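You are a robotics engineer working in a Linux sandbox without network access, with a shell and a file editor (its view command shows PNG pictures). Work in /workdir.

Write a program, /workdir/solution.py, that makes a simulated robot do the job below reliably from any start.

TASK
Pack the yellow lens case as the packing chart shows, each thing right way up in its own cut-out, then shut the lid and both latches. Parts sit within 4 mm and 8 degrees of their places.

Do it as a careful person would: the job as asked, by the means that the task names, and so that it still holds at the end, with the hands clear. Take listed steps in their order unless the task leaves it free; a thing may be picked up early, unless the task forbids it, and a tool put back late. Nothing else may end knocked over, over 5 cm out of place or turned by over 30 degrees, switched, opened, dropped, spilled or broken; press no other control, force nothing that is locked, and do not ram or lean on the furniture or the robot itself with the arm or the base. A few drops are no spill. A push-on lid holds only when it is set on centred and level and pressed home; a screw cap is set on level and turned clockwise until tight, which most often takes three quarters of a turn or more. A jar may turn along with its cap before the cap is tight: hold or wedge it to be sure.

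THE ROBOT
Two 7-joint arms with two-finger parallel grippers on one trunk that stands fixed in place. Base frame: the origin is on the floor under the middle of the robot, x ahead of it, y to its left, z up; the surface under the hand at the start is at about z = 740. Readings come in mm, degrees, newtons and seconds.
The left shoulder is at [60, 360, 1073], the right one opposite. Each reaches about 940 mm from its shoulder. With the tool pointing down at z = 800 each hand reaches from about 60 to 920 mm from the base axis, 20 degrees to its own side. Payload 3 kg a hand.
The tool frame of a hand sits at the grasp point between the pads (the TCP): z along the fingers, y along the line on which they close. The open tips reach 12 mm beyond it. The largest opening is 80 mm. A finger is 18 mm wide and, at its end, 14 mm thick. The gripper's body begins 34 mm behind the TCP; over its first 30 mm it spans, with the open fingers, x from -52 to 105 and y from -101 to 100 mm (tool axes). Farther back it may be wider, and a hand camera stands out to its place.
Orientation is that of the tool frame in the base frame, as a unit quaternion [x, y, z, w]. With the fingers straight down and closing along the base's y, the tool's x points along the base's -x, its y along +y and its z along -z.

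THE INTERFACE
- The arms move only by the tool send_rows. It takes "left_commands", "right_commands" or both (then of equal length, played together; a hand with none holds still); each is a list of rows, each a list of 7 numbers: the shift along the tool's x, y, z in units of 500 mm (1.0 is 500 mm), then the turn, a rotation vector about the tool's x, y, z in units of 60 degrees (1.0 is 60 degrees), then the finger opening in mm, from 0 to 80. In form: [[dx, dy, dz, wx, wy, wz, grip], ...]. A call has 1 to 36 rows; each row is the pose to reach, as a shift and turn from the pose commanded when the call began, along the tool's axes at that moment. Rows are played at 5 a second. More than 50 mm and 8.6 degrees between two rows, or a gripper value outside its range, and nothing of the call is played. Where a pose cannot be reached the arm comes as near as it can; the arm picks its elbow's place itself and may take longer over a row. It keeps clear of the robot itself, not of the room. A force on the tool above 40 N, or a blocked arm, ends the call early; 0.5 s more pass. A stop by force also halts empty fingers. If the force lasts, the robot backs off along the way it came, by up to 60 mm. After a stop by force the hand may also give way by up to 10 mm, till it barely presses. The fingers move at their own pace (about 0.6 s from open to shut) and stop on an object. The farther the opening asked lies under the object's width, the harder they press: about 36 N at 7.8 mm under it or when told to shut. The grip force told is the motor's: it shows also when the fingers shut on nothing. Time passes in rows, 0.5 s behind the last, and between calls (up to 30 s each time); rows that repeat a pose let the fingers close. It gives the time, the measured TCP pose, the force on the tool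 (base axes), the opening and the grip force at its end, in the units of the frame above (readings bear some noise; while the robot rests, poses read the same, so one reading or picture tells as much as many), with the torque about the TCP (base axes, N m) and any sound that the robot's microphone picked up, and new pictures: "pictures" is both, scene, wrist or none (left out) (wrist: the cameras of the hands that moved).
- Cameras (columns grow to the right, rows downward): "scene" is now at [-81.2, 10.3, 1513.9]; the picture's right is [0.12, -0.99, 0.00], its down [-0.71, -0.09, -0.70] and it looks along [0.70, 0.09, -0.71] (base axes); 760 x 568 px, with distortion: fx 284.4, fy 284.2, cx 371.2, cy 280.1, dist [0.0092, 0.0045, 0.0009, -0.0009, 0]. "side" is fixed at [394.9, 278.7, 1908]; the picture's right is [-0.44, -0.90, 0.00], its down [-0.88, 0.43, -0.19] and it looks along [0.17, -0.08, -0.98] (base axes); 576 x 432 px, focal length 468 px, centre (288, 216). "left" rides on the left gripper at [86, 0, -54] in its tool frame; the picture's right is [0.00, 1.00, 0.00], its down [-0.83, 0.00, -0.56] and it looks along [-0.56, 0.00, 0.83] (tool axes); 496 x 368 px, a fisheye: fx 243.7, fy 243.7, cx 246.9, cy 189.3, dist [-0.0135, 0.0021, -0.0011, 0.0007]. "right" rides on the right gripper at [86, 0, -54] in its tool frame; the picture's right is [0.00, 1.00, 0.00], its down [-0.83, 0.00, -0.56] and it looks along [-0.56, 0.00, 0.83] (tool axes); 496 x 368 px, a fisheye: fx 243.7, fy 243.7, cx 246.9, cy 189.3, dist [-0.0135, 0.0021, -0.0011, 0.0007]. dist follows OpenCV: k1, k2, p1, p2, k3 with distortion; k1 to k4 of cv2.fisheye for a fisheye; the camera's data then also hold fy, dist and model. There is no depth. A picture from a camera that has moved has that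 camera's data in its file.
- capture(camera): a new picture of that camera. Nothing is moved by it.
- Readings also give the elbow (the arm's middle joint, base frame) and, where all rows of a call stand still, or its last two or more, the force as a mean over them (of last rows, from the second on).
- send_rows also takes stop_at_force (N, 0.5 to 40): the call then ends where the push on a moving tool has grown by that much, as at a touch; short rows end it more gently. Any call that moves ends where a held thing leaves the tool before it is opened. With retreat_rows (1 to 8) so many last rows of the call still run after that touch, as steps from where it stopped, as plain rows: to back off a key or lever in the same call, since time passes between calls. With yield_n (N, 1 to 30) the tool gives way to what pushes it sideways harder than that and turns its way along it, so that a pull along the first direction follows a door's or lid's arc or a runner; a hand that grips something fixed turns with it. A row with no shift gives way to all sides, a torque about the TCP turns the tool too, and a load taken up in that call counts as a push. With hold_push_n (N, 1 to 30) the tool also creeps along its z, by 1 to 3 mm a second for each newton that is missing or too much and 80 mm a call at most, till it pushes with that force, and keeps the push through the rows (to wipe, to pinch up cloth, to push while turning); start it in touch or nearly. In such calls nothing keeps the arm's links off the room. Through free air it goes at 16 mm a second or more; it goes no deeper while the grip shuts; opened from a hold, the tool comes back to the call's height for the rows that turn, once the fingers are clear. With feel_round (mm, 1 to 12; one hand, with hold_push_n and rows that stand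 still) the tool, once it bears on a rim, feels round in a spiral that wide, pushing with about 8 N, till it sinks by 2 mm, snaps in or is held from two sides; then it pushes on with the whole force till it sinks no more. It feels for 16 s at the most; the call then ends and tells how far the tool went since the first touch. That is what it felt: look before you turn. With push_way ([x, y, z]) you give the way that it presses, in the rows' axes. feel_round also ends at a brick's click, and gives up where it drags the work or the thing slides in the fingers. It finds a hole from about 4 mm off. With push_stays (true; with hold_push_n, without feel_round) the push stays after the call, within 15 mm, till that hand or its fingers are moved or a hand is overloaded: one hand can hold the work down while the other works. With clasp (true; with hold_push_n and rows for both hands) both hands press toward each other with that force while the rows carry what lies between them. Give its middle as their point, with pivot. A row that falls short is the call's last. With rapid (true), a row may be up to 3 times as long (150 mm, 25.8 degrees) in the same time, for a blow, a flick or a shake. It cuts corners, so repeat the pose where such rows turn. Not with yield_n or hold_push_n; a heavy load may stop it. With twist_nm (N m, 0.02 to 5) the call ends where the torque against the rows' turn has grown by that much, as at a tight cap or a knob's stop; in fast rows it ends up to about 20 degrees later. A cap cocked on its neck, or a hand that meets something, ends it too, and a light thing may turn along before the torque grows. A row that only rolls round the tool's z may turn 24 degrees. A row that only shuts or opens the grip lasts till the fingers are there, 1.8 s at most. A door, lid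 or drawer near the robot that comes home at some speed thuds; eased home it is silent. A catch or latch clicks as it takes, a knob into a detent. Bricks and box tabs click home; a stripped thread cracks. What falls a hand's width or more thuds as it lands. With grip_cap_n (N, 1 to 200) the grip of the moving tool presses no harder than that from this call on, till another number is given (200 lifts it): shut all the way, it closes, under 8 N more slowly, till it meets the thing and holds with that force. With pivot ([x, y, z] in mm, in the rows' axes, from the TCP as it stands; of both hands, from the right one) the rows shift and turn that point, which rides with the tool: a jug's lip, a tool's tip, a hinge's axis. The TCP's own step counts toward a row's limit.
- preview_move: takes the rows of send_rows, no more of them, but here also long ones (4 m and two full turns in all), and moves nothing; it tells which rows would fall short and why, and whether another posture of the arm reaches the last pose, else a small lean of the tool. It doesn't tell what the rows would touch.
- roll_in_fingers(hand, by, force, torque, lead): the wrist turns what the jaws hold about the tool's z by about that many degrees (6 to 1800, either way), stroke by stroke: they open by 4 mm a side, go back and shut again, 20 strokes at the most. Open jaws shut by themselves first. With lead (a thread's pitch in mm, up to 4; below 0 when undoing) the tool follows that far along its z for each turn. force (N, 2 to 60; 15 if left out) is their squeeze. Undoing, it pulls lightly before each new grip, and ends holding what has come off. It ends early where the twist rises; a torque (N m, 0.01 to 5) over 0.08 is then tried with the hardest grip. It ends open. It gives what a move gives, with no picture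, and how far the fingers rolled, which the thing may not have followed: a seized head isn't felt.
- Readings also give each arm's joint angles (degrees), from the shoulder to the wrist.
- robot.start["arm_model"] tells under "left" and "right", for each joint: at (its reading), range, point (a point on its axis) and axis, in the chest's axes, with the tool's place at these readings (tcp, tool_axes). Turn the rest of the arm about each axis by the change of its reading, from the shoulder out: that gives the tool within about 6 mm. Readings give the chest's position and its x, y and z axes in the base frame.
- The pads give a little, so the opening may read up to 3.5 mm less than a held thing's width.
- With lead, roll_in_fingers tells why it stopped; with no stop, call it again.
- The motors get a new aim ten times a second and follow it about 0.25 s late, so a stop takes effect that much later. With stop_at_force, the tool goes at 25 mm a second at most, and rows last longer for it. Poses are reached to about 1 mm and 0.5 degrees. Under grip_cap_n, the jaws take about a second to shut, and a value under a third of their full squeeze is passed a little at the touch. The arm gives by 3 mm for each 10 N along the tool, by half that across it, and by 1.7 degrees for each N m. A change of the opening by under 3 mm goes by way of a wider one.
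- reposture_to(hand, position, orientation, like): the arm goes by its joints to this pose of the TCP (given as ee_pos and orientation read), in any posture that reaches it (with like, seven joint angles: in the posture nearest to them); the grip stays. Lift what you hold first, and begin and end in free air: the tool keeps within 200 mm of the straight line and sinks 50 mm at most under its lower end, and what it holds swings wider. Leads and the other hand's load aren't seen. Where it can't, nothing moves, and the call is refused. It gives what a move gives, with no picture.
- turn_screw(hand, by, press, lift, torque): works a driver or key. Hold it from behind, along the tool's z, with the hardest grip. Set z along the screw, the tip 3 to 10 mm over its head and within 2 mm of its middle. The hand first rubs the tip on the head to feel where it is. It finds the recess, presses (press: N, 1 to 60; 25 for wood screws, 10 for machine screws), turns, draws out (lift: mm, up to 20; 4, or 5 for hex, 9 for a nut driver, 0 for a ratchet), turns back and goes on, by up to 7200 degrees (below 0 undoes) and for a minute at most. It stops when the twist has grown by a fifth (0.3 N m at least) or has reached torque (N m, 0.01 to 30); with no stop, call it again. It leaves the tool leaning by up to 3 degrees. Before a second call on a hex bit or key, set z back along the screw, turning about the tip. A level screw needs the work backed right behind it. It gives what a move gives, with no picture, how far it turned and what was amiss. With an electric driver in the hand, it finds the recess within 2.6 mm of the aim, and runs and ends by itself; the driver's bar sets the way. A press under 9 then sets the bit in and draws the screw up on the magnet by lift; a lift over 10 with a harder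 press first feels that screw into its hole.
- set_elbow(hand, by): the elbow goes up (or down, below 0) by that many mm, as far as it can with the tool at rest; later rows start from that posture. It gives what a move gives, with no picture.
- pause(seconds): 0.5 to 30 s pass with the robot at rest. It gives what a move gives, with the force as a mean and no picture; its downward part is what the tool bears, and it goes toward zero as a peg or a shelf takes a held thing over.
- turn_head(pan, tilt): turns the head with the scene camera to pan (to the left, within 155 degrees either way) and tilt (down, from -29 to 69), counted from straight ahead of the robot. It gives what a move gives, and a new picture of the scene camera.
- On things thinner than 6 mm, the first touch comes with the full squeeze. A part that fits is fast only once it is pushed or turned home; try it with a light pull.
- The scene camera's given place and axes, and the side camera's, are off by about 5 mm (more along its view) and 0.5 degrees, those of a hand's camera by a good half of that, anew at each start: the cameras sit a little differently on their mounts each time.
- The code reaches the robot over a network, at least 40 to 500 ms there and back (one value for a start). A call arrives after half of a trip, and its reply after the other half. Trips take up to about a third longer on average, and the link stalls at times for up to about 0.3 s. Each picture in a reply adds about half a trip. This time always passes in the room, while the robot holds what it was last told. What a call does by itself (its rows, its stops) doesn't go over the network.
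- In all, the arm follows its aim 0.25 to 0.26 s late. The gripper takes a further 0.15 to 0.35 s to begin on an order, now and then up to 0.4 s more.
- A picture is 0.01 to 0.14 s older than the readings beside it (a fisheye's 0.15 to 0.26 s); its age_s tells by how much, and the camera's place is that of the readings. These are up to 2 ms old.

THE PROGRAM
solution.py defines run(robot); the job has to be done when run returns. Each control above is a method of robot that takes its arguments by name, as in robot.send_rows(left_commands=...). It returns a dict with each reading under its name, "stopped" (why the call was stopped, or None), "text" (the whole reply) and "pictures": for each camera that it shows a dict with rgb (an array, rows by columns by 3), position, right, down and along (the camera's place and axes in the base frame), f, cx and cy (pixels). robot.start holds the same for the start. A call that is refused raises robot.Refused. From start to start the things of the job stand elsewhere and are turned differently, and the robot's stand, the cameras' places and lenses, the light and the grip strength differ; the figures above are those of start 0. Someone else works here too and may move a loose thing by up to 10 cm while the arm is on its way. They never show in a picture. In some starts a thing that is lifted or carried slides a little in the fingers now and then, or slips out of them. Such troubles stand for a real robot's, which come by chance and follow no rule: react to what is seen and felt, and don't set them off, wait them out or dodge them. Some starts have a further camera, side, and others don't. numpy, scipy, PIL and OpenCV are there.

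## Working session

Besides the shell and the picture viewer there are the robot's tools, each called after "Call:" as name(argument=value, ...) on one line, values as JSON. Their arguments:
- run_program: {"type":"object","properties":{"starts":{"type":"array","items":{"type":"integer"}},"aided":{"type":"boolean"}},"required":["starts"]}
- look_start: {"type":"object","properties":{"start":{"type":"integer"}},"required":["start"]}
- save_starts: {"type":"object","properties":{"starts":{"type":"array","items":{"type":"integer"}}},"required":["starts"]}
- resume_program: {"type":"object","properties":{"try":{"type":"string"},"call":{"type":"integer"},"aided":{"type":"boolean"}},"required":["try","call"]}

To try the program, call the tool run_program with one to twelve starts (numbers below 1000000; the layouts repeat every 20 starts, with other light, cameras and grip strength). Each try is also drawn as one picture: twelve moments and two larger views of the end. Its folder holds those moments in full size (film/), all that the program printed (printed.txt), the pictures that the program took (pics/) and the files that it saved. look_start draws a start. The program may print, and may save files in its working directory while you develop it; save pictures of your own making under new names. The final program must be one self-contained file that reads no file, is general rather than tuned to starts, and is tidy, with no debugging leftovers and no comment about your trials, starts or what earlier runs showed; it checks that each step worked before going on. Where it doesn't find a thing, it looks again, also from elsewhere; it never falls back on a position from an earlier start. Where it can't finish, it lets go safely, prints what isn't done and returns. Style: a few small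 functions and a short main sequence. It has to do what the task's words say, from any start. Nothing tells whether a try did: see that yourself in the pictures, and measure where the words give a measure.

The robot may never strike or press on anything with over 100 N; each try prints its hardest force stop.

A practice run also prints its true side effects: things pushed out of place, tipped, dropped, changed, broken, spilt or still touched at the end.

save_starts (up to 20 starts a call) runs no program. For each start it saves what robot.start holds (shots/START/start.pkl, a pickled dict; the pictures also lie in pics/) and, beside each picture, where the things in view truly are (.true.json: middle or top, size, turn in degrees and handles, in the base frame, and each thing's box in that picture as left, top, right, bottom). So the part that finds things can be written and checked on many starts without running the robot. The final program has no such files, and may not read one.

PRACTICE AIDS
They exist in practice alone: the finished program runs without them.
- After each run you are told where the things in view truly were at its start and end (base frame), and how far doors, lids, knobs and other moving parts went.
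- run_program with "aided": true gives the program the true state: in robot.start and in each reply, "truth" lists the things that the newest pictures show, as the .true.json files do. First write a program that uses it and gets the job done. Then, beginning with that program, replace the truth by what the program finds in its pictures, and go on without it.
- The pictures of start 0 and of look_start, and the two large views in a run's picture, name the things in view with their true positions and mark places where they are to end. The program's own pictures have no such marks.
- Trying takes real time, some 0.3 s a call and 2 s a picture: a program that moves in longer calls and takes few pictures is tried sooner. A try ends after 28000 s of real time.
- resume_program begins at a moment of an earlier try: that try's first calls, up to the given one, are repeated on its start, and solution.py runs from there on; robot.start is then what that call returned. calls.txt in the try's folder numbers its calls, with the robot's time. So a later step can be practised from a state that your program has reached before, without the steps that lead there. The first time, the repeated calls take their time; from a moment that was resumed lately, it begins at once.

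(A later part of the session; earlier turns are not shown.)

```bash
cd /workdir; cat src/5_scene.py src/7_plan.py
```

```text
# ------------------------------------------------------------------------------------- scene

TABLE_HEIGHT, TABLE_LOW, TABLE_HIGH = 740, (-215, -600, -100), (490, 600, 0)
LEANING = [frame(turn=turn) for turn in ((0, 45, 0), (0, 135, 0), (45, 0, 0), (135, 0, 0))]


@dataclass(eq=False)
class Thing:
    """A row of the chart and what is known of that thing."""
    name: str
    shape: Shape
    colour: int
    floor: tuple
    turn: float
    hold: float
    pose: np.ndarray = None
    lost_at: np.ndarray = None
    packed: bool = False
    put_off: bool = False
    setbacks: int = 0

    def is_upright(self):
        return self.pose[2, 2] > 0.9

    def lose(self, near=None):
        """Forgets the thing's pose, and notes where to look for it first."""
        self.lost_at = self.pose if near is None else near
        self.pose, self.packed = None, False


class Scene:
    """Where the table, the case, the chart's board and the things were last seen."""

    def __init__(self):
        self.table = self.case = self.board = None
        self.lid, self.latched, self.holder = LID_OPEN, set(), []
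        self.things = [Thing(*row) for row in CHART]

    def seat(self, thing):
        return self.case @ frame(thing.floor + Z * thing.shape.size[2] / 2, Z * thing.turn)

    def loose(self):
        return [thing for thing in self.things if not thing.packed]

    def missing(self):
        return [thing for thing in self.loose() if thing.pose is None and not thing.put_off]

    def found(self):
        return [thing for thing in self.loose() if thing.pose is not None]

    def lid_solids(self):
        lid = self.case @ lid_frame(self.lid)
        return [block(lid, (-95, -140, RIM), (95, 140, LID_TOP)), block(lid, (-116, -30, 74), (-95, 30, 86))]

    def latch_solids(self):
        return [block(self.case @ latch_frame(side, 0 if side in self.latched else LATCH_OPEN), (-6, -18, -8), (8, 18, 62))
                for side in LATCH_PIVOTS]

    def thing_solids(self, but=None, margin=3):
        poses = [(t, self.seat(t) if t.packed else t.pose) for t in self.things if t is not but]
        return [solid for thing, pose in poses if pose is not None for solid in thing.shape.solids(pose, margin)]

    def solids(self, but=None, margin=4, foam=FOAM):
        """All that stands on the table, with a margin round the things, so that none is taken for its twin."""
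        board = [] if self.board is None else [block(self.board, (-150, -212, -150), (162, 212, 1))]
        return [block(self.case, (-95, -140, 0), (95, 140, foam)), block(self.case, (95, -112, 52), (107, 112, 72)),
                *self.lid_solids(), *self.latch_solids(), *board, *self.thing_solids(but, margin)]

    def obstacles(self, but=None, foam=FOAM):
        """The same with the case's rim, the table and the walls beside and behind it."""
        rim = [block(self.case, low, high) for low, high in (
            ((-95, -140, 0), (-89, 140, RIM)), ((89, -140, 0), (95, 140, RIM)),
            ((-95, -140, 0), (95, -134, RIM)), ((-95, 134, 0), (95, 140, RIM)))]
        room = [block(self.table, (-400, -900, -100), TABLE_HIGH), block(self.table, (-600, 605, 0), (900, 900, 900)),
                block(self.table, (505, -900, 0), (900, 900, 900))]
        return Solids(self.solids(but, 0, foam) + rim + room + self.holder)

    def room_for(self, thing, on_case=False):
        """A test of whether the thing's middle can be at some spots, off the case or on it, even down in a cut-out."""
        solids, into = self.obstacles(thing, FOAM / 2), inverse(self.case)
        return lambda spots: (((np.abs(apply(into, spots)[:, :2]) < (102, 147)).all(1) == on_case)
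                              & (solids.gaps(spots[:, None]).min(0) > thing.shape.size[1] / 2 - 7))

    def height(self, pose):
        return pose[2, 3] - self.case[2, 3]

    def at_height(self, pose, height):
        return shifted(pose, Z * (height - self.height(pose)))

    def find_case(self, views):
        """Searches for the case, open or shut, near its last place if it has one. Tells whether it was found."""
        first = self.case is None
        spots = grid((300, -400, TABLE_HEIGHT), (900, 400), 20) if first else self.case[:3, 3] + grid((-120, -120, 0), (120, 120), 15)
        poses = scattered(UPRIGHT, spots, range(-40, 41, 10))
        found = [(*search(shape, poses, views, step=16, tries=3), lid) for shape, lid in ((CASE, LID_OPEN), (SHUT_CASE, 0))[:1 if first else 2]]
        pose, quality, lid = max(found, key=lambda option: option[1])
        note("findcase", quality, lid, np.round([f[1] for f in found], 2).tolist())
        if quality < (0.35 if first else 0.2):
            return False
        self.case, self.lid = pose, lid
        return True

    def follow_case(self, views):
        """Refits the case, which slides easily. Gives the quality of the fit."""
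        shape, solids = (CASE, self.thing_solids() + self.lid_solids()) if self.lid else (SHUT_CASE, ())
        pose, quality = follow(shape, self.case, views, solids, (5, 5, 1e-3, 1e-3, 1e-3, 2), reaches=(5, 2, 1))
        note("case", quality, (pose - self.case)[:3, 3], turn_of(pose))
        if quality > 0.5 and (distance(pose, self.case) > 1.5 or abs(yaw_of(pose) - yaw_of(self.case)) > 0.7):
            self.case = pose
        return quality

    def read_latches(self, views):
        """A latch that is up shows dark against the lid's front."""
        poses = np.array([self.case @ latch_frame(side, 0) @ frame((-2, 0, 34)) for side in LATCH_PIVOTS])
        note("latches", *likeness(LATCH, poses, views))
        self.latched = {side for side, score in zip(LATCH_PIVOTS, likeness(LATCH, poses, views)[0]) if score > 0.35}

    def find_board(self, views):
        poses = scattered(BOARD_REST, apply(self.table, grid((150, -450, 0), (450, 450), 15)), range(-20, 21, 10))
        pose, quality = search(BOARD, poses, views, self.solids(), step=12)
        self.board = pose if quality > 0.3 else None

    def is_seated(self, thing, views):
        seat = self.seat(thing)
        pose, quality = follow(thing.shape, seat, views, self.solids(thing), (2, 2, 6, 2, 2, 3), reaches=(6, 3, 1))
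        note("seated", thing.name, quality, (pose - seat)[:3, 3], turn_of(inverse(seat) @ pose))
        return quality > 0.45 and (np.abs(pose - seat)[:3, 3] < (4.5, 4.5, 9)).all() and angle_between(pose, seat) < 7

    def candidates(self, thing, views, spots, faces, step):
        """The thing with its middle at those spots where its colour shows, with each face's turn and each yaw."""
        solids, poses = self.solids(thing), []
        for colour, within in ((thing.colour, 18), (PALE, 36))[:2 if thing.colour == DARK else 1]:
            spots = spots[sum(view.votes(colour, within, spots, solids) for view in views) > 0]
        for face in faces:
            poses += [scattered(face, spots, range(0, 360 if abs(face[2, 2]) < 0.9 else 1 if thing.shape.round else 180, step))]
        return np.random.default_rng(0).permutation(np.vstack(poses))[:40000]

    def find_resting(self, thing, views, face, near=None):
        """Searches the table, or just near a pose, for a thing with that face's turn. Gives its pose and the quality."""
        spots = apply(self.table, grid((*TABLE_LOW[:2], thing.shape.resting(face)[2, 3]), TABLE_HIGH, 8))
        if near is not None:
            spots = spots[np.linalg.norm(spots[:, :2] - near[:2, 3], axis=1) < 40]
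        flips = [UPRIGHT] if abs(face[2, 2]) > 0.9 or thing.shape.lettering is not None else [UPRIGHT, UPSIDE_DOWN]
        room = self.room_for(thing)
        return search(thing.shape, self.candidates(thing, views, spots[room(spots)], [face], 15), views, self.solids(thing), flips=flips, room=room)

    def find_standing(self, views):
        """Searches for the missing things as they stand upright, twice as they hide one another."""
        for thing in 2 * sorted(self.missing(), key=lambda t: (t.colour == DARK, -t.shape.size[1])):
            if thing.pose is None:
                pose, quality = self.find_resting(thing, views, UPRIGHT)
                note("find", thing.name, quality, None if pose is None else (pose - self.case)[:3, 3])
                thing.pose = pose if quality > 0.45 else None

    def find_leaning(self, thing, views, faces, on_case, near=None):
        """Searches on the case or round it, or just near a pose, for a thing at any slant. Gives its pose and the quality."""
        shape, room = on_case and thing.shape.on_dark or thing.shape, self.room_for(thing, on_case)
        around, reach = (self.case, np.array([150, 190])) if near is None else (near, np.array([24, 24]))
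        spots = np.vstack([grid((*(around[:2, 3] - reach), self.case[2, 3] + up), around[:2, 3] + reach, 12)
                           for up in (range(54, 125, 14) if on_case else range(18, 75, 14))])
        poses = self.candidates(thing, views, spots[room(spots)], faces, 30)
        found = [search(shape, poses, views, self.solids(thing), ANY_WAY, tries=5, flips=[UPRIGHT, UPSIDE_DOWN], room=room)]
        if near is not None and room(near[None, :3, 3])[0]:
            found.append(follow(shape, near, views, self.solids(thing), ANY_WAY))
        return max(found, key=lambda pair: pair[1])

    def find_anyhow(self, thing, views, least, near=None):
        """Searches for a thing that may lie any way up on the table, or on the case, or lean on something."""
        faces = FACES[:3 if thing.shape.round else 4]
        found = [self.find_resting(thing, views, face, near) for face in faces]
        for on_case in (True, False):
            if max(quality for _, quality in found) < 0.72:
                pose, quality = self.find_leaning(thing, views, faces + LEANING[:2 * len(faces) - 4], on_case, near)
                found.append((pose, quality - (0 if on_case else 0.05)))
        pose, quality = max(found, key=lambda pair: pair[1])
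        note("anyhow", thing.name, quality, None if pose is None else (pose - self.case)[:3, 3], None if pose is None else pose[:3, 2], np.round([f[1] for f in found], 2).tolist())
        thing.pose = read_top(thing.shape, pose, views, self.solids(thing)) if quality > least else None

    def follow_things(self, view):
        """Refits the loose things that show well, and forgets the places that they have left."""
        for thing in self.found():
            solids = self.solids(thing)
            (score,), (seen,) = likeness(thing.shape, thing.pose[None], [view], solids)
            if seen > 0.12:
                pose, quality = follow(thing.shape, thing.pose, [view], solids)
                note("follow", thing.name, score, seen, quality, (pose - thing.pose)[:3, 3])
                if quality > 0.55:
                    thing.pose = pose
                elif score < 0.55:
                    thing.lose()


# ---------------------------------------------------------------------------------- planning

HOVER = 112


@dataclass
class Way:
    """The tool's poses from a thing's place up into free air, and the fingers' opening there."""
    cost: float
    keys: list
    opening: float


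@dataclass
class Plan:
    cost: float
    arm: Arm
    load: Load
    pick: Way
    place: Way
    places: list


def grasps(thing):
    """Ways to hold a thing, as (cost, width, the tool's pose in the thing's frame), plainest first.
    After a setback the order is stirred, so that the same grasp is not tried again and again."""
    shape, upright, found = thing.shape, thing.is_upright(), {}
    body, stir = Solids(shape.solids(UPRIGHT)), np.random.default_rng(thing.setbacks)
    sides = [UPRIGHT] + [frame(turn=Z * 90)] * (not shape.round) + [FLAT] * (not upright)
    for side in sides:
        along, across, height = np.abs(side[:3, :3].T) @ shape.size
        tilts = (0, 10, -10, 20, -20, 30, -30, 45, 60) if upright else (0, 30, 45, -45, 60, -60, 75, 90, 120, 135, 150, 180)
        hold = height - 3 if side is FLAT else thing.hold
        middle = max(14, min(hold, height / 2 + 8))
        levels = (hold, middle) if upright else (middle, hold - 3, height - middle, 12)
        if shape.round and side is FLAT:
            tilts, levels = (0,), (height / 2, middle)
        reach = 0 if shape.round else max(along / 2 - 10, 0 if upright else 17 - along / 2)
        for tilt, level, shift, back in itertools.product(
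                tilts if across < 77 else (), levels, reach * np.array([0, -0.5, 0.5, -1, 1]), (0,) if upright else (0, 6)):
            grasp = side @ tool((shift, 0, level - height / 2), 0, tilt) @ frame(-back * Z)
            if body.gaps(apply(grasp, PALM[:, :3])[None], PALM[:, 3]).min() > 0:
                cost = (abs(tilt) / 5 + abs(level - levels[0]) / 2 + abs(shift) / 2) / (1 if upright else 4) + back / 2
                cost += (side is not UPRIGHT) * across / 6 + stir.uniform(0, min(12, 5 * thing.setbacks))
                found[id(side), tilt, level, shift, back] = cost, across, grasp
    return sorted(found.values(), key=lambda option: option[0])


def best_way(scene, arm, load, poses, costs, openings, solids, limit, body=None):
    """The best of these poses for the tool to take or leave the load at, with a free way up from it.
    The open fingers have to pass round the body, if one is given."""
    best, points = None, load.points()
    easy, joints, _ = arm.posture(poses)
    costs = costs + np.abs(joints[:, 6] + 20) / 50 + np.abs(joints[:, 4]) / 30 + np.maximum(22 - joints[:, 5], 0) / 4
    poses, costs = poses[easy & (costs < limit)], costs[easy & (costs < limit)]
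    for extra, opening in enumerate(openings if len(poses) else ()):
        balls = arm.balls(poses, opening)
        gaps = solids.gaps(*balls).min(0)
        free = (gaps > 0.5) & (body is None or body.gaps(*balls).min(0) > -0.5)
        totals = costs + 3 * extra + 8 / (1 + np.maximum(gaps, 0) / 2)
        for cost, k, slide in sorted((totals[k] + abs(slide) / 8, k, slide) for k in np.flatnonzero(free) for slide in (0, 45, -45))[:30]:
            if cost >= limit:
                break
            keys = [poses[k], shifted(poses[k], 3 * Z + slide * np.cross(poses[k, :3, 1], Z))][:2 if slide else 1]
            keys.append(shifted(keys[-1], Z * (scene.case[2, 3] + HOVER - apply(keys[-1], points)[:, 2].min())))
            path = arm.line(keys, 12)
            load_gaps = np.maximum(solids.gaps(apply(path, points)), -5)
            if (arm.posture(path)[0].all() and solids.gaps(*arm.balls(path, opening)).min() > 0.5
                    and (load_gaps > np.minimum(load_gaps[:, :1] - 0.5, 2)).all()):
                best, limit = Way(cost, keys, opening), cost
    return best


def way_down(scene, arm, load, places, solids, limit=60):
    """Where to let go of the load: at one of the places or, with none, in its cut-out as deep as the fingers allow."""
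    poses = (np.array(places or [scene.seat(load.thing)])[:, None] @ load.thing.shape.spins @ inverse(load.held)).reshape(-1, 4, 4)
    poses = poses[poses[:, 2, 2] < 0.1]
    drops = np.repeat((0,) if places else (0, 4, 9, 13), len(poses))
    poses = np.resize(poses, (len(drops), 4, 4))
    poses[:, 2, 3] += drops
    return best_way(scene, arm, load, poses, drops / 2, [min(80, load.width + 6)], solids, limit) if len(poses) else None


def reach_across(scene, arm, pose):
    """A cost for reaching to the other arm's side of the table."""
    across = max(0, -arm.sign * (pose - scene.table)[1, 3])
    return across / 15 if across < 250 else np.inf


def approaches(thing, grasp, width):
    """The tool's poses for a grasp, and their costs. Where room is short, the hand may come in a little askew,
    or turned, so that the fingers bring a fallen thing into line."""
    poses = thing.pose @ thing.shape.spins @ grasp
    poses = poses[(np.abs(poses[:, 2, 1]) < 0.6) & (poses[:, 2, 2] < -0.3)]
    costs = 6 * (1 + poses[:, 2, 2]) + 30 * np.abs(poses[:, 2, 1])
    poses, costs = np.vstack([poses @ frame(turn=X * askew) for askew in (0, 8, -8)]), np.r_[costs, costs + 10, costs + 10]
    if not thing.is_upright() and width < 62:
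        turned = np.vstack([frame(turn=Z * yaw) @ poses for yaw in (0, 20, -20)])
        turned[:, :, 3] = np.tile(poses[:, :, 3], (3, 1))
        poses, costs = turned, np.r_[costs, costs + 12, costs + 12]
    return poses, costs


def plan_move(scene, thing, places, arms, limit=60, like=None):
    """The best arm and grasp to take the thing to one of the places or, with none, to its cut-out.
    If it can, it keeps to a pose like the given one."""
    best, solids, body = None, scene.obstacles(thing), Solids(thing.shape.solids(thing.pose))
    for cost, width, grasp in grasps(thing):
        if cost >= limit:
            break
        poses, costs = approaches(thing, grasp, width)
        costs += 0 if like is None else 3 * (np.abs(poses - like)[:, :3, :3].max((1, 2)) > 0.12)
        load = Load(thing, inverse(grasp), width)
        for arm in arms if len(poses) else ():
            base = cost + reach_across(scene, arm, thing.pose)
            pick = best_way(scene, arm, load, poses, costs, [min(80, width + 22), min(80, width + 10)], solids, limit - base, body)
            place = pick and way_down(scene, arm, load, places, solids, limit - base - pick.cost)
            if place:
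                limit = base + pick.cost + place.cost
                best = Plan(limit, arm, load, pick, place, places)
    return best


def free_spots(scene, thing, near):
    """Spots on the table with room round them, best first."""
    spots = apply(scene.table, grid((-140, -400, 0), (60, 400), 40))
    room = Solids(scene.solids(thing)).gaps((spots + 55 * Z)[:, None] + np.array([0 * Z, -30 * Z])).min(0)
    return spots[np.argsort(np.linalg.norm(spots - (near + scene.case)[:3, 3] / 2, axis=1) / 4 - np.minimum(room, 130))]


def free_places(scene, arms, thing, face, onward, near):
    """A few free places on the table, with that face's turn, from which the thing can go straight to one of the
    onward places or, with none, to its cut-out."""
    yaws = range(0, 360 if face is not UPRIGHT else 1 if thing.shape.round else 180, 45)
    places, stood = [], thing.pose
    for spot in free_spots(scene, thing, near)[:12]:
        for pose in scattered(thing.shape.resting(face), [spot], yaws):
            thing.pose = pose
            places += [pose] if plan_move(scene, thing, onward, arms, 25 if face is UPRIGHT else 40) else []
        if len(places) >= 6:
            break
    thing.pose = stood
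    return places


def restand_planners(scene, arms, thing):
    """Planners for bringing a thing to a free place: upright, or else as few quarter turns from it as can be."""
    onward = []
    for face in (UPRIGHT, ON_EDGE, FLAT, UPSIDE_DOWN)[:1 if thing.is_upright() else 2 if thing.shape.round else 4]:
        places = free_places(scene, arms, thing, face, onward, thing.pose)
        onward = onward + places
        if places:
            yield partial(plan_move, scene, thing, places)


def plan_drag(scene, thing, arms, limit=60):
    """An arm and the tool's poses for a stroke that draws a hemmed-in thing by its top into the open.
    A round thing that lies slides along its axis, but rolls across it for a short way only."""
    solids, points = scene.obstacles(thing), apply(thing.pose, thing.shape.surface)
    top, axis = points[points[:, 2] > points[:, 2].max() - 2].mean(0), unit((thing.pose[:3, 2] + 1e-3) * (1, 1, 0))
    strokes = np.vstack([spokes(16, 0) * length for length in (30, 60, 100, 150, 220)]) @ np.array([axis, np.cross(Z, axis), Z])
    rolls = (strokes - dot(strokes, axis) * axis) * (thing.shape.round and abs(thing.pose[2, 2]) < 0.7)
    ends, lengths = thing.pose[:3, 3] + strokes - rolls / 2, np.linalg.norm(strokes, axis=1)
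    room = Solids(scene.solids(thing)).gaps(ends[:, None] + np.array([0 * Z, 30 * Z, 60 * Z])).min(0)
    x, y, _ = apply(inverse(scene.table), ends).T
    merits = np.minimum(room, 120) - lengths / 8 - (-140 - x).clip(0) - (np.abs(y) - 400).clip(0)
    merits += np.random.default_rng(thing.setbacks).uniform(0, 3 * thing.setbacks, len(merits))
    for k in [k for k in np.argsort(-merits) if np.linalg.norm(rolls[k]) < 31 and x[k] > -180][:30]:
        gaps = solids.gaps(points + np.linspace(0, 1, 15)[:, None, None] * (ends[k] - thing.pose[:3, 3])).clip(-5)
        tilts = [tilt for tilt in (0, -20, 20, -40, 40) if abs(tilt) < limit and (gaps > np.minimum(gaps[:, :1] - 1, 3)).all()]
        for tilt, arm, yaw in itertools.product(tilts, arms[::1 if y[k] > 0 else -1], range(0, 360, 15)):
            start = tool(top - rolls[k] / 4, yaw, tilt) @ frame(-12 * Z)
            keys = [scene.at_height(start, HOVER + 40), start, shifted(start, strokes[k])]
            keys.append(scene.at_height(keys[-1], HOVER + 40))
            if (reach_across(scene, arm, keys[2]) < 20 and arm.posture(np.array(keys))[0].all()
                    and solids.gaps(*arm.balls(arm.line(keys, 15), 0)).min() > 1):
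                return arm, keys
    return None


def route(scene, arm, goal, solids):
    """Key poses of a free way to the goal: straight, over the top, round the front or away from the wall."""
    def via(pose, height, front, side):
        raised, (x, y, _) = scene.at_height(pose, max(height, scene.height(pose))), (pose - scene.case)[:3, 3]
        return raised, shifted(raised, (min(0, front - x), np.clip(y, -side, side) - y, 0))

    def fault(keys):
        path = arm.line(keys, 25)
        gaps = solids.gaps(*arm.balls(path, arm.reading("grip_width")))
        if arm.load:
            gaps = np.minimum(gaps, solids.gaps(apply(path, arm.load.points())))
        ends, least = gaps[:, [0, -1]].min(1) - 2, gaps.min(1)
        easy, joints, _ = arm.posture(path)
        return ((np.minimum(ends, 23) - least).clip(0).max() + 10 * (np.minimum(ends, 2) - least).clip(0).max()
                + (~easy).sum() / 2 + 5 * (joints[:, 3] < 32).sum())

    ways = [[arm.aim, *via(arm.aim, *bounds), *via(goal, *bounds)[::-1], goal]
            for bounds in itertools.product((0, 230, 340), (1e3, 0, -110), (1e3, 330))]
    ways = [[key for key, last in zip(keys, [None] + keys) if last is None or not np.allclose(key, last)] for keys in ways]
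    keys = min(ways, key=lambda keys: 30 * fault(keys) + len(arm.line(keys, 25, 90)) + 3 * len(keys)) if fault(ways[0]) else ways[0]
    if fault(keys) > 20:
        raise Trouble(f"no free way for the {arm.side} arm")
    return keys[1:] or [goal]
```

```bash
cd /workdir; cat src/8_steps.py
```

```text
# ----------------------------------------------------------------------------------- looking

# Tool poses of the left hand for pictures, as (place, yaw, tilt) in the case's frame; the right one's are mirrored.
CASE_VIEWS = (((-40, 20, 200), 0, 10), ((-40, 30, 190), -110, 25), ((-50, 0, 200), 45, -5))
TABLE_VIEWS = ((((-20, 320, 310), 0, 15), ((160, 220, 320), -120, 0)),
               (((-90, 60, 260), 0, 25), ((110, 400, 320), -60, 20)),
               (((260, 130, 330), -90, 15), ((-110, 330, 220), 30, 20)))
FRONT_VIEWS = (((-130, 0, 200), 0, 0),)


class Job:
    """The robot's two arms at work in the scene."""

    def __init__(self, robot):
        self.robot, self.scene = robot, Scene()
        self.arms = [Arm(robot, "left"), Arm(robot, "right")]
        self.busy = set(self.arms)

    def other(self, arm):
        return self.arms[arm is self.arms[0]]

    def handiest(self):
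        return sorted(self.arms, key=lambda arm: arm not in self.busy)

    def nearest(self, pose):
        return self.arms[int((pose - self.scene.table)[1, 3] < 0)]

    def park(self, arm):
        if arm in self.busy:
            rest = tool((arm.shoulder[0] + 360, self.scene.table[1, 3] + arm.sign * 420, self.scene.table[2, 3] + 330))
            arm.swing(route(self.scene, arm, rest, self.scene.obstacles()))
            self.busy.discard(arm)

    def travel(self, arm, goal):
        if not self.scene.holder:
            self.park(self.other(arm))
        self.busy.add(arm)
        arm.swing(route(self.scene, arm, goal, self.scene.obstacles()))

    def look_from(self, arm, poses):
        """A picture from the first of these poses that is free and in reach, as a list of one or none."""
        solids = self.scene.obstacles()
        for opening in (arm.reading("grip_width"), 80):
            poses = poses[arm.posture(poses)[0] & (solids.gaps(*arm.balls(poses, opening)).min(0) > 8)] if len(poses) else poses
        if not len(poses):
            return []
        self.travel(arm, poses[0])
        if not arm.load and arm.opening < 45:
            arm.grip(80)
        view = arm.look()
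        view.blinds += arm.load.solids(arm.pose()) if arm.load else []
        return [view]

    def tour(self, arm, stops):
        """Pictures from these stops, or from as near to them as the arm comes."""
        views = []
        for (x, y, z), yaw, tilt in stops:
            pose = self.scene.case @ tool((x, arm.sign * y, z), arm.sign * yaw, tilt)
            outward = unit((pose[:3, 3] - arm.shoulder) * (1, 1, 0))
            views += self.look_from(arm, np.array([shifted(pose, outward * by + Z * up) for up in (0, 80)
                                                   for by in sorted(range(-200, 201, 20), key=abs)]))
        return views

    def look_round(self, pose, distances):
        """Pictures of a spot from those sides from which nothing hides it."""
        arm, views = self.nearest(pose), []
        for yaw in (70, 0, -70, -140):
            poses = np.array([tool(pose[:3, 3], arm.sign * (yaw + turn), tilt) @ frame(-Z * back) for back in distances
                              for turn in (0, 25, -25) for tilt in (0, -15, 15, -30, 30)])
            views += self.look_from(arm, poses[~Solids(self.scene.solids()).hide(apply(poses, CAMERA[None])[:, 0], pose[:3, 3])])
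        return views


def find_case(job):
    """Finds the case roughly, then from close by, which also corrects the hand cameras' mounts. Gives the pictures."""
    scene = job.scene
    views = [View(picture, np.zeros(6)) for picture in job.robot.start["pictures"].values()]
    pans = [0, 25, -25]
    while not scene.find_case(views):
        if not pans:
            raise Trouble("the case is not to be seen")
        views = [View(job.robot.turn_head(pan=pans.pop(0), tilt=50)["pictures"]["scene"], np.zeros(6))]
    scene.table = scene.case
    for arm in job.arms:
        arm.move(scene.at_height(arm.aim, max(340, scene.height(arm.aim))))
    for _ in range(3):
        views = [view for arm in job.handiest() for view in job.tour(arm, CASE_VIEWS)]
        for arm in job.arms:
            arm.mount[:] = 0
        scene.find_case(views)
        pose, quality = follow(CASE, scene.case, views, slack=(10, 10, 0.2, 1e-3, 1e-3, 5), reaches=(8, 4, 2, 1, 1), calibrate=True)
        note("case", quality, pose[:3, 3], turn_of(pose), [arm.mount for arm in job.arms])
        if quality > 0.6:
            scene.table = scene.case = pose
            return views
    raise Trouble("the case does not show clearly")


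def check_case(job):
    """Looks at the case from close by, and finds it anew if it has been moved or its lid has swung. Gives the pictures."""
    scene = job.scene
    views = job.tour(job.handiest()[0], CASE_VIEWS if scene.lid else FRONT_VIEWS)
    if scene.follow_case(views) < 0.5:
        views += job.tour(job.handiest()[0], FRONT_VIEWS if scene.lid else CASE_VIEWS)
        before = scene.case, scene.lid
        if not scene.find_case(views) or scene.follow_case(views) < 0.45:
            scene.case, scene.lid = before
            raise Trouble("the case does not show clearly")
    return views


def survey(job, views):
    """Looks over the table, from more and more places, till the chart and all things are found."""
    scene = job.scene
    for stops in TABLE_VIEWS:
        views += [view for arm in job.handiest() for view in job.tour(arm, stops)]
        if scene.board is None:
            scene.find_board(views)
        scene.find_standing(views)
        if not scene.missing() and scene.board is not None:
            return


def examine(job, thing, least):
    """Finds out from close by just how a thing lies, which may be in its cut-out. Gives the pictures."""
    scene, seat = job.scene, job.scene.seat(thing)
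    views = job.look_round(thing.pose, (140, 200, 280))
    if distance(thing.pose, seat) < 30 and scene.is_seated(thing, views):
        thing.pose = read_top(thing.shape, seat, views, scene.solids(thing))
        thing.packed = angle_between(thing.pose, seat) < 45
    else:
        scene.find_anyhow(thing, views, least, thing.pose)
    return views


def locate(job):
    """Looks for the things that have been moved or have fallen: where they were lost, on the case, then all over
    the table. What is not found is put off till the other things are out of the way."""
    scene = job.scene
    spots = [thing.lost_at for thing in scene.missing() if thing.lost_at is not None]
    views = (job.look_round(scene.at_height(spots[0], 30), (240, 310, 180)) if spots else []) + check_case(job)
    for stops in ((), *TABLE_VIEWS):
        if not scene.missing() or not scene.lid:
            return
        views += [view for arm in job.handiest() for view in job.tour(arm, stops)]
        for thing in scene.missing():
            if scene.is_seated(thing, views):
                thing.pose = scene.seat(thing)
            else:
                scene.find_anyhow(thing, views, 0.35)
            if thing.pose is not None:
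                views += examine(job, thing, 0.45 if stops is TABLE_VIEWS[-1] else 0.56)
    lost = scene.missing()
    for thing in lost:
        thing.put_off = True
    if lost:
        raise Trouble("not found: " + ", ".join(thing.name for thing in lost))


# ----------------------------------------------------------------------------------- packing

def close_in(scene, arm, thing, path):
    """Follows the path toward a thing and makes sure that it is still there."""
    touched = arm.send(path, stop_at_force=4)
    pose, quality = follow(thing.shape, thing.pose, [arm.look()], scene.solids(thing), (4, 4, 1e-3, 1e-3, 1e-3, 5), reaches=(4, 2, 1))
    note("near", thing.name, quality, (pose - thing.pose)[:3, 3], bool(touched))
    if touched or quality < 0.25 or distance(pose, thing.pose) > 5:
        thing.lose()
        raise Trouble(f"the {thing.name} is not where it was")
    thing.pose = pose


def take(job, plan):
    """Grips the thing and lifts it. Gives the way down that suits the grasp."""
    scene, arm, thing = job.scene, plan.arm, plan.load.thing
    job.travel(arm, plan.pick.keys[-1])
    scene.follow_things(arm.look())
    plan = not scene.missing() and plan_move(scene, thing, plan.places, [arm], plan.cost + 15, plan.pick.keys[0])
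    if not plan:
        raise Trouble(f"things have moved near the {thing.name}")
    keys, grasp = plan.pick.keys, inverse(thing.pose) @ plan.pick.keys[0]
    if angle_between(arm.aim, keys[-1]) > 8 or distance(arm.aim, keys[-1]) > 8:
        job.travel(arm, keys[-1])
    arm.opening, arm.retreat = plan.pick.opening, keys[1:]
    path = arm.line([arm.aim, *keys[::-1]], 4, 2)[1:]
    close_in(scene, arm, thing, path[:-10])
    close_in(scene, arm, thing, thing.pose @ grasp @ inverse(keys[0]) @ path[-10:])
    arm.settle(thing.pose @ grasp, 1.5)
    width = arm.grip(0, grip_cap_n=30)
    note("width", width, plan.load.width)
    aimed = thing.pose @ grasp
    thing.lose()
    if not -7 < width - plan.load.width < 3:
        raise Trouble(f"the fingers did not close on the {thing.name}")
    arm.load = plan.load
    arm.load.held[[0, 2], 3] = (inverse(arm.pose()) @ aimed @ arm.load.held)[[0, 2], 3]
    arm.move(*keys[1:], step=20)
    arm.retreat = []
    return plan.place


def check_load(scene, arm):
    """Looks at the held thing, which may have slid along the pads or turned on them. Tells whether the case shows in its place."""
    load, view, hand = arm.load, arm.look(), arm.pose()
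    if not arm.holds():
        raise Trouble(f"the {load.thing.name} has slipped out")
    shape, pose = load.thing.shape, hand @ load.held
    sunk = follow(shape, pose, [view], (), (0.5, 0.5, 8, 0.5, 0.5, 0.5), axes=np.eye(3))
    turned = follow(shape, pose, [view], (), (8, 0.5, 8, 1, 15, 1), axes=hand[:3, :3])
    seen, quality = turned if sunk[1] < min(0.55, turned[1] - 0.15) else sunk
    note("held", load.thing.name, quality, (seen - pose)[:3, 3], turn_of(seen @ inverse(pose)), sunk[1], turned[1])
    if quality > 0.4 and (distance(seen, pose) > 2.5 or angle_between(seen, pose) > 2.5):
        load.held = inverse(hand) @ seen
    view.blinds += load.solids(hand)
    return scene.follow_case([view]) > 0.3


def lower(scene, arm, way, places):
    """Lowers the held thing into its cut-out or onto one of the places. Gives its pose there."""
    load, keys, brim = arm.load, way.keys, 0 if places else FOAM

    def foot(pose):
        return apply(pose, load.points())[:, 2].min() - scene.case[2, 3]

    enough = 6 if places else min(foot(keys[0]) + 3, FOAM - 2)
    if arm.feel(*keys[-2:0:-1], shifted(keys[0], Z * (brim + 14 - foot(keys[0])))):
        raise Trouble(f"the {load.thing.name} did not come down freely")
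    if not check_load(scene, arm) and not places:
        raise Trouble("the case is not where it was")
    goals = np.array(places or [scene.seat(load.thing)])[:, None] @ load.thing.shape.spins @ inverse(load.held)
    goal = min(goals.reshape(-1, 4, 4), key=lambda pose: distance(pose, arm.aim) + angle_between(pose, arm.aim))
    above = shifted(goal, Z * (brim + 4 - foot(goal)))
    arm.move(above)
    arm.settle(above)
    arm.feel(shifted(arm.aim, (goal - above)[:3, 3] - Z), force=4, step=3)
    note("in", foot(arm.pose()), foot(goal), enough, bool(arm.reply["stopped"]))
    if not places and arm.holds() and foot(arm.pose()) > enough:
        arm.send([arm.aim] * 2, hold_push_n=6, feel_round=4, push_way=(-arm.aim[2, :3]).tolist())
        note("felt", foot(arm.pose()), (arm.pose() - goal)[:2, 3])
    if not arm.holds() or foot(arm.pose()) > enough:
        raise Trouble(f"the {load.thing.name} did not come to rest in its place")
    return goal @ load.held


def put(job, arm, way, places):
    """Carries the held thing to its cut-out or to one of the places, lets go of it there and checks how it stands."""
    scene, thing = job.scene, arm.load.thing
    job.travel(arm, way.keys[-1])
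    arm.retreat = way.keys[-1:]
    pose = lower(scene, arm, way, places)
    arm.grip(way.opening)
    arm.load, thing.lost_at = None, pose
    arm.move(*[shifted(arm.aim, (key - way.keys[0])[:3, 3]) for key in way.keys[1:]], step=20)
    arm.retreat = []
    view = arm.look()
    if places:
        pose, quality = follow(thing.shape, pose, [view], scene.solids(thing))
        note("stands", quality)
        thing.pose = pose if quality > 0.55 else None
    else:
        thing.packed = True
        scene.follow_case([view])
        thing.packed = scene.is_seated(thing, [view])


def carry(job, plan):
    note("plan", plan.load.thing.name, plan, len(plan.places), plan.places[0][2, 2] if plan.places else "")
    try:
        put(job, plan.arm, take(job, plan), plan.places)
    except Trouble:
        plan.load.thing.setbacks += 1
        raise


def deliver(job, arm):
    """Goes on with a thing that is still in the hand: into its cut-out if that may yet work, else onto the table."""
    scene, load, thing = job.scene, arm.load, arm.load.thing
    thing.setbacks += 1
    check_load(scene, arm)
    check_case(job)
    way = thing.setbacks % 3 and way_down(scene, arm, load, [], scene.obstacles())
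    places = [] if way else free_places(scene, job.arms, thing, UPRIGHT, [], arm.aim)
    way = way or places and way_down(scene, arm, load, places, scene.obstacles())
    if way:
        put(job, arm, way, places)
    else:
        set_down(job, arm)


def set_down(job, arm):
    """Lowers the held thing onto a free spot of the table, whichever way up it is, and lets go."""
    scene, thing = job.scene, arm.load.thing
    poses = np.array([shifted(arm.aim, spot + 180 * Z - arm.aim[:3, 3]) for spot in free_spots(scene, thing, arm.aim)[:40]])
    above = poses[arm.posture(poses)[0].argmax()]
    job.travel(arm, above)
    arm.retreat = [above]
    arm.feel(scene.at_height(above, 0))
    thing.lost_at = arm.aim
    let_go(arm, min(80, arm.load.width + 12))


def drag(job, thing, plan):
    """Presses lightly on a thing that is too hemmed in to be gripped, and draws it out."""
    arm, keys = plan
    note("drag", thing.name, (keys[2] - keys[1])[:3, 3])
    job.travel(arm, keys[0])
    arm.grip(0)
    arm.retreat = keys[:1]
    thing.lose(keys[2])
    thing.setbacks += 1
    if arm.feel(shifted(keys[1], -5 * Z), force=2):
        arm.send(arm.line([arm.aim, shifted(arm.aim, (keys[2] - keys[1])[:3, 3])], 5)[1:], hold_push_n=4)
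    arm.move(job.scene.at_height(arm.aim, HOVER + 30), step=20)
    arm.retreat = []


def with_lid_ajar(job, thing, planner, step):
    """One hand holds the lid ajar while the other one takes a step behind it. Tells whether there is a way."""
    scene, first = job.scene, job.nearest(thing.pose)
    for (angle, limit), worker in itertools.product(((40, 15), (26, 20), (14, 60)), (first, job.other(first))):
        holder, poses = arc(job, [job.other(worker)], tab_at, range(LID_OPEN, angle - 1, -2), HOLDING_TILTS)
        if holder:
            scene.lid, scene.holder = angle, holder.solids(poses[-1])
            plan = planner([worker], limit)
            scene.lid, scene.holder = LID_OPEN, []
            if plan:
                break
    else:
        return False
    pinch(job, holder, poses[0], TAB_WIDTH)
    try:
        lead(holder, poses)
        scene.lid, scene.holder = angle, holder.solids(poses[-1])
        step(plan)
    finally:
        back_off(worker)
        job.park(worker)
        scene.lid, scene.holder = LID_OPEN, []
        lead(holder, poses[np.argmin([distance(pose, holder.aim) for pose in poses])::-1])
        let_go(holder, 80)
    check_case(job)
    return True


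def attempt(job, thing, planners, step):
    """Takes the step with the first plan that is found, if need be with the lid ajar. Tells whether there was one."""
    tried = []
    for planner in planners:
        plan = planner(job.arms)
        if plan:
            step(plan)
            return True
        tried.append(planner)
    return (thing.pose - job.scene.case)[0, 3] > 50 and any(with_lid_ajar(job, thing, planner, step) for planner in tried)


def restand(job, thing):
    return attempt(job, thing, restand_planners(job.scene, job.arms, thing), partial(carry, job))


def drag_clear(job, thing):
    return thing.setbacks < 15 and attempt(job, thing, [partial(plan_drag, job.scene, thing)], partial(drag, job, thing))


def pack_next(job):
    """Packs the first thing that can go straight in; else brings one to a place from which it can.
    Whatever has fallen comes first, above all what lies on the case."""
    scene, things = job.scene, sorted(job.scene.found(), key=lambda thing: thing.setbacks // 3)
    on_case = [thing for thing in things if scene.height(thing.pose) > 50]
    fallen = [thing for thing in things if not thing.is_upright() and thing.setbacks < 3]
    for group in (on_case, fallen, things):
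        for limit, thing in itertools.product((25, 40), group):
            plan = plan_move(scene, thing, [], job.arms, limit)
            if plan:
                return carry(job, plan)
        if any(restand(job, thing) for thing in group) or group is not fallen and any(drag_clear(job, thing) for thing in group):
            return None
        for thing in group:
            thing.setbacks += 3
    for thing in things:
        thing.lose()
    raise Trouble("no way to take: " + ", ".join(thing.name for thing in things))


def pack(job):
    """Takes the next step in packing. Tells whether all things have been seen in their cut-outs."""
    scene, carriers = job.scene, [arm for arm in job.arms if arm.load]
    if carriers:
        deliver(job, carriers[0])
    elif not scene.lid:
        check_case(job)
        swing_lid(job, LID_OPEN)
    elif scene.missing():
        locate(job)
    elif scene.found():
        pack_next(job)
    else:
        views = check_case(job)
        for thing in scene.things:
            thing.put_off = False
            if thing.packed and scene.lid and not scene.is_seated(thing, views):
                thing.lose(scene.seat(thing))
        return not scene.loose()
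    return False


# --------------------------------------------------------------------------- lid and latches

# The tool's tilts at the two ends of an arc, best first.
CLOSING_TILTS = ((-20, 0), (-20, 10), (-10, 10), (-30, 0), (-30, -10), (-40, -10))
HOLDING_TILTS = ((-20, -30), (-20, -20), (-30, -30), (-20, -10), *CLOSING_TILTS)
LATCH_TILTS = ((-20, -10), (-10, -10), (-10, -4))
TAB_WIDTH, LATCH_WIDTH = 60, 32


def tab_at(angle):
    return apply(lid_frame(angle), TAB)


def arc(job, arms, spot, angles, tilts):
    """An arm and its poses for leading a spot, given in the case's frame for each angle, along its arc."""
    for ends, arm in itertools.product(tilts, arms):
        poses = np.array([job.scene.case @ tool(spot(angle), 0, tilt) for angle, tilt in zip(angles, np.linspace(*ends, len(angles)))])
        if arm.posture(np.array([*poses, poses[0] @ frame(-40 * Z), poses[-1] @ frame(-40 * Z)]))[0].all():
            return arm, poses
    return None, None


def pinch(job, arm, pose, width):
    """Takes a part of the case lightly between the pads, on which it can then turn."""
    if arm is None:
        raise Trouble("the case is out of reach")
    job.travel(arm, pose @ frame(-40 * Z))
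    arm.grip(min(80, width + 24))
    arm.retreat = [arm.aim]
    if arm.feel(pose):
        raise Trouble("the hand touched the case")
    arm.settle(pose, 1.2)
    if abs(arm.grip(0, grip_cap_n=15) - width) > 5:
        raise Trouble("the fingers missed")


def lead(arm, poses):
    """Follows an arc from wherever the aim stands at its first pose."""
    stop = arm.send([shifted(pose, (arm.aim - poses[0])[:3, 3]) for pose in [*poses[1:], poses[-1]]])
    arm.retreat = [arm.aim @ frame(-40 * Z)]
    note("lead", stop, arm.reading("ft_force"), arm.reading("grip_width"))
    if stop:
        raise Trouble(f"the {arm.side} arm stopped: {stop}")


def let_go(arm, opening):
    arm.grip(opening)
    arm.load = None
    arm.move(*arm.retreat, step=15)
    arm.retreat = []


def swing_lid(job, end):
    """Leads the lid by its tab to one end of its way, unless it is there."""
    if job.scene.lid != end:
        angles = [*range(LID_OPEN, 5, -2), *range(5, -1, -1)]
        arm, poses = arc(job, job.handiest(), tab_at, angles, CLOSING_TILTS)
        poses = poses[::-1] if end else poses
        pinch(job, arm, poses[0], TAB_WIDTH)
        lead(arm, poses)
        job.scene.lid = end
        let_go(arm, 80)


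def shut_latch(job, side):
    """Leads a latch up till it takes."""
    arm, poses = arc(job, job.handiest(), lambda angle: apply(latch_frame(side, angle), np.array([-6, 0, 52])),
                     range(LATCH_OPEN, 1, -4), LATCH_TILTS)
    pinch(job, arm, poses[0], LATCH_WIDTH)
    lead(arm, poses)
    job.scene.latched.add(side)
    let_go(arm, 44)


def shut(job):
    """Takes the next step in shutting the case. Tells whether the lid has been seen down with both latches up."""
    scene, views = job.scene, check_case(job)
    if scene.lid:
        swing_lid(job, 0)
        return False
    scene.read_latches(views)
    still_open = [side for side in LATCH_PIVOTS if side not in scene.latched]
    if still_open:
        shut_latch(job, still_open[0])
    return not still_open


# -------------------------------------------------------------------------------------- main

def back_off(arm):
    """Ends a step that went wrong: draws the hand back, with the thing in it if it still has one."""
    if arm.load and not arm.holds():
        arm.load.thing.lost_at, arm.load = arm.pose(), None
    if arm.opening == 0 and not arm.load:
        arm.grip(min(80, arm.reading("grip_width") + 12))
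    if arm.retreat:
        arm.send(arm.line([arm.aim, *arm.retreat], 15)[1:])
    arm.retreat = []


def repeat(job, step, patience):
    """Repeats a step till it tells that its work is done. Gives up when the same trouble comes up too often."""
    troubles = []
    for _ in range(25 * patience):
        try:
            if step(job):
                return True
        except (Trouble, job.robot.Refused) as trouble:
            print(f"Setback: {trouble}.")
            troubles.append(str(trouble))
            for arm in job.arms:
                back_off(arm)
            if troubles.count(troubles[-1]) > patience or len(troubles) > 6 * patience:
                break
    return False


def look_about(job):
    survey(job, find_case(job))
    return True


def clear_hands(job):
    for arm in job.handiest() if job.scene.table is not None else ():
        if arm.load:
            set_down(job, arm)
        job.park(arm)
    return True


def run(robot):
    job = Job(robot)
    done = repeat(job, look_about, 1) and repeat(job, pack, 4) and repeat(job, shut, 2)
    repeat(job, clear_hands, 2)
    if done:
        print("The case is packed, and its lid and both latches are shut.")
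    else:
        print("Not done:", *[f"packing the {thing.name};" for thing in job.scene.loose()],
              "shutting the lid and the latches." if job.scene.lid else "shutting both latches.")
```

```bash
cd /workdir; cat dev/harness.py; cat dev/ev.sh; cat dev/build.py; cat dev/sum.py; python3 dev/build.py dev dev/drop.py; python3 -c "import ast;ast.parse(open('solution.py').read())"; wc -l solution.py
```

```text
# ---- development harness
import pickle, traceback, time as _time
np.set_printoptions(precision=1, suppress=True, linewidth=170)
_CAP = 2700
_LOG, _NOTES, _CLOCK = [], [], [0, 0.0]
def _fmt(a):
    if isinstance(a, (float, np.floating)): return '%.2f' % a
    if isinstance(a, Plan):
        f = lambda w: 'y%d t%d o%d n%d c%.0f' % (yaw_of(w.keys[0]), np.degrees(np.arctan2(w.keys[0][2, 0], -w.keys[0][2, 2])), w.opening, len(w.keys), w.cost)
        return "c%.0f %s w%d pick[%s] place[%s]" % (a.cost, a.arm.side, a.load.width, f(a.pick), f(a.place))
    return str(a)
def note(*a):
    _NOTES.append('#%d %.0fs ' % tuple(_CLOCK) + ' '.join(map(_fmt, a)))
def _pack(r):
    r = dict(r)
    if r.get('pictures'):
        r['pictures'] = {k: dict(p, rgb=cv2.imencode('.png', p['rgb'])[1]) for k, p in r['pictures'].items()}
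    return r
_JOBS, _init = [], Job.__init__
def _new(self, robot):
    _init(self, robot); _JOBS.append(self)
Job.__init__ = _new
def _state():
    if not _JOBS: return None
    job = _JOBS[-1]; sc = job.scene; l = lambda p: None if p is None else np.round(p, 6).tolist()
    return dict(case=l(sc.case), table=l(sc.table), board=l(sc.board), lid=sc.lid, latched=list(sc.latched), things=[(l(t.pose), bool(t.packed), t.setbacks) for t in sc.things],
                mounts=[l(a.mount) for a in job.arms], busy=[a in job.busy for a in job.arms], openings=[float(a.opening) for a in job.arms],
                loads=[a.load and (sc.things.index(a.load.thing), l(a.load.held), float(a.load.width)) for a in job.arms])
class _Spy:
    def __init__(s, robot):
        s._r, s.start, s.Refused = robot, robot.start, robot.Refused
        _LOG.append(('start', {}, _pack(robot.start)))
    def __getattr__(s, name):
        def call(**kw):
            if _CLOCK[1] > _CAP: raise RuntimeError('practice time cap')
            try: r = getattr(s._r, name)(**kw)
            except s.Refused as e:
                note('REFUSED', name, kw, e); raise
            _LOG.append((name, kw, dict(_pack(r), state=_state()))); _CLOCK[0] += 1; _CLOCK[1] = r.get('clock', _CLOCK[1])
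            for l in r.get('text', '').split('\n'):
                if 'heard' in l: note(l)
            if r.get('stopped') and 'as much as was asked' not in r['stopped'] and 'it sank and' not in r['stopped']: note('STOP', r['stopped'][:200])
            return r
        return call
_run = run
_print = print
def print(*a):
    note('PRINT', *a)
    if not str(a[0]).startswith('Setback'): _print(*a)
def run(robot):
    t = _time.process_time()
    try:
        _run(_Spy(robot))
    except Exception:
        print(traceback.format_exc()[-500:] if _CLOCK[1] <= _CAP else 'time cap')
    note('cpu', _time.process_time() - t)
    pickle.dump(_LOG, open('log.pkl', 'wb')); open('notes.txt', 'w').write('\n'.join(_NOTES) + '\n')
#!/bin/bash
# ev.sh RUN a b: main events
grep -E "STOP|DROP|REFUSED|anyhow|plan |drag|push|PRINT|${4:-xxxx}" /workdir/runs/$1/notes.txt | sed -E 's/ +/ /g; s/\[ /[/g; s/ \]/]/g; s/; the commanded.*//; s/ [0-9]+s / /; s/\[[0-9., ]+,[0-9., ]+\]$//; s/Setback: //; s/stopped in row/row/; s/\(the readings.*//; s/\.[0-9]([] ])/\1/' | grep -v "practice drop" | awk -v a=$2 -v b=$3 '{k=substr($1,2)+0; if(k>=a&&k<=b) print}' | cut -c1-120
"""build.py dev|final [extra.py]: writes /workdir/solution.py"""
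import glob,re,sys
src=''.join(open(f).read() for f in sorted(glob.glob('/workdir/src/[0-9]_*.py')))
if sys.argv[1]=='dev':
    src+=''.join(open(f).read() for f in sys.argv[2:])+open('/workdir/dev/harness.py').read()
else:
    src=re.sub(r'(?m)^ *note\(.*\n','',src)
open('/workdir/solution.py','w').write(src)
compile(src,'solution.py','exec'); print(src.count('\n'),'lines')
"""sum.py RUNPREFIX: unusual notes of each try"""
import glob,re,sys,numpy as np
for d in sorted(glob.glob('/workdir/runs/'+sys.argv[1]+'*')):
    out=[]; Q={}
    try: lines=open(d+'/notes.txt').read().split('\n')
    except OSError: print(d,'no notes'); continue
    for l in lines:
        m=re.match(r'(#\d+) \d+s (\w+) ?(.*)',l)
        if not m: continue
        n,k,rest=m.groups(); rest=re.sub(r' +',' ',rest).replace('[ ','[').replace(' ]',']')
        num=[float(x) for x in re.findall(r'-?\d+\.\d*',rest)]
        odd=k not in('find','follow','plan','near','width','held','case','in','seated','felt','lead','stands','top','shut','latch','cpu','anyhow')
        if k in('near','held','seated','case','find'): Q.setdefault(k,[]).append(num[0] if num else 0)
        if k=='near': odd=num[0]<.45 or np.hypot(*num[1:3])>3 or 'True' in rest
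        if k=='held': odd=num[0]<.5 or np.linalg.norm(num[1:4])>2.5 or np.linalg.norm(num[4:7])>2.5
        if k=='seated': odd=num[0]<.55 or np.linalg.norm(num[1:4])>5 or np.linalg.norm(num[4:7])>4
        if k=='case': odd='array' not in rest and (num[0]<.6 or np.linalg.norm(num[1:4])>1.5)
        if k=='find': odd=num[0]<.55
        if k=='follow': odd=num[2]<.5
        if k=='anyhow': odd=True; rest=re.sub(r' \[[^\[]*,.*','',rest)
        if k=='seated': odd=odd and num[0]>.3
        if k=='PRINT': rest=rest.replace('Trying again: ','')[:60]; odd='left the' not in l
        if k=='STOP': rest=rest[-75:-45] if 'left the tool' in rest else rest[:70]
        if k=='heard': odd=False
        if k=='latch': odd='False' in rest
        if k=='lead': odd='None' not in rest
        if odd: out.append(f'{n} {k} {rest[:130]}')
    print('==',d.split('/')[-1],{k:min(v) for k,v in Q.items()},'felt',sum(' felt ' in l for l in lines)); print('; '.join(out)[:int(sys.argv[2]) if len(sys.argv)>2 else 1500])
1767 lines
1767 solution.py
```

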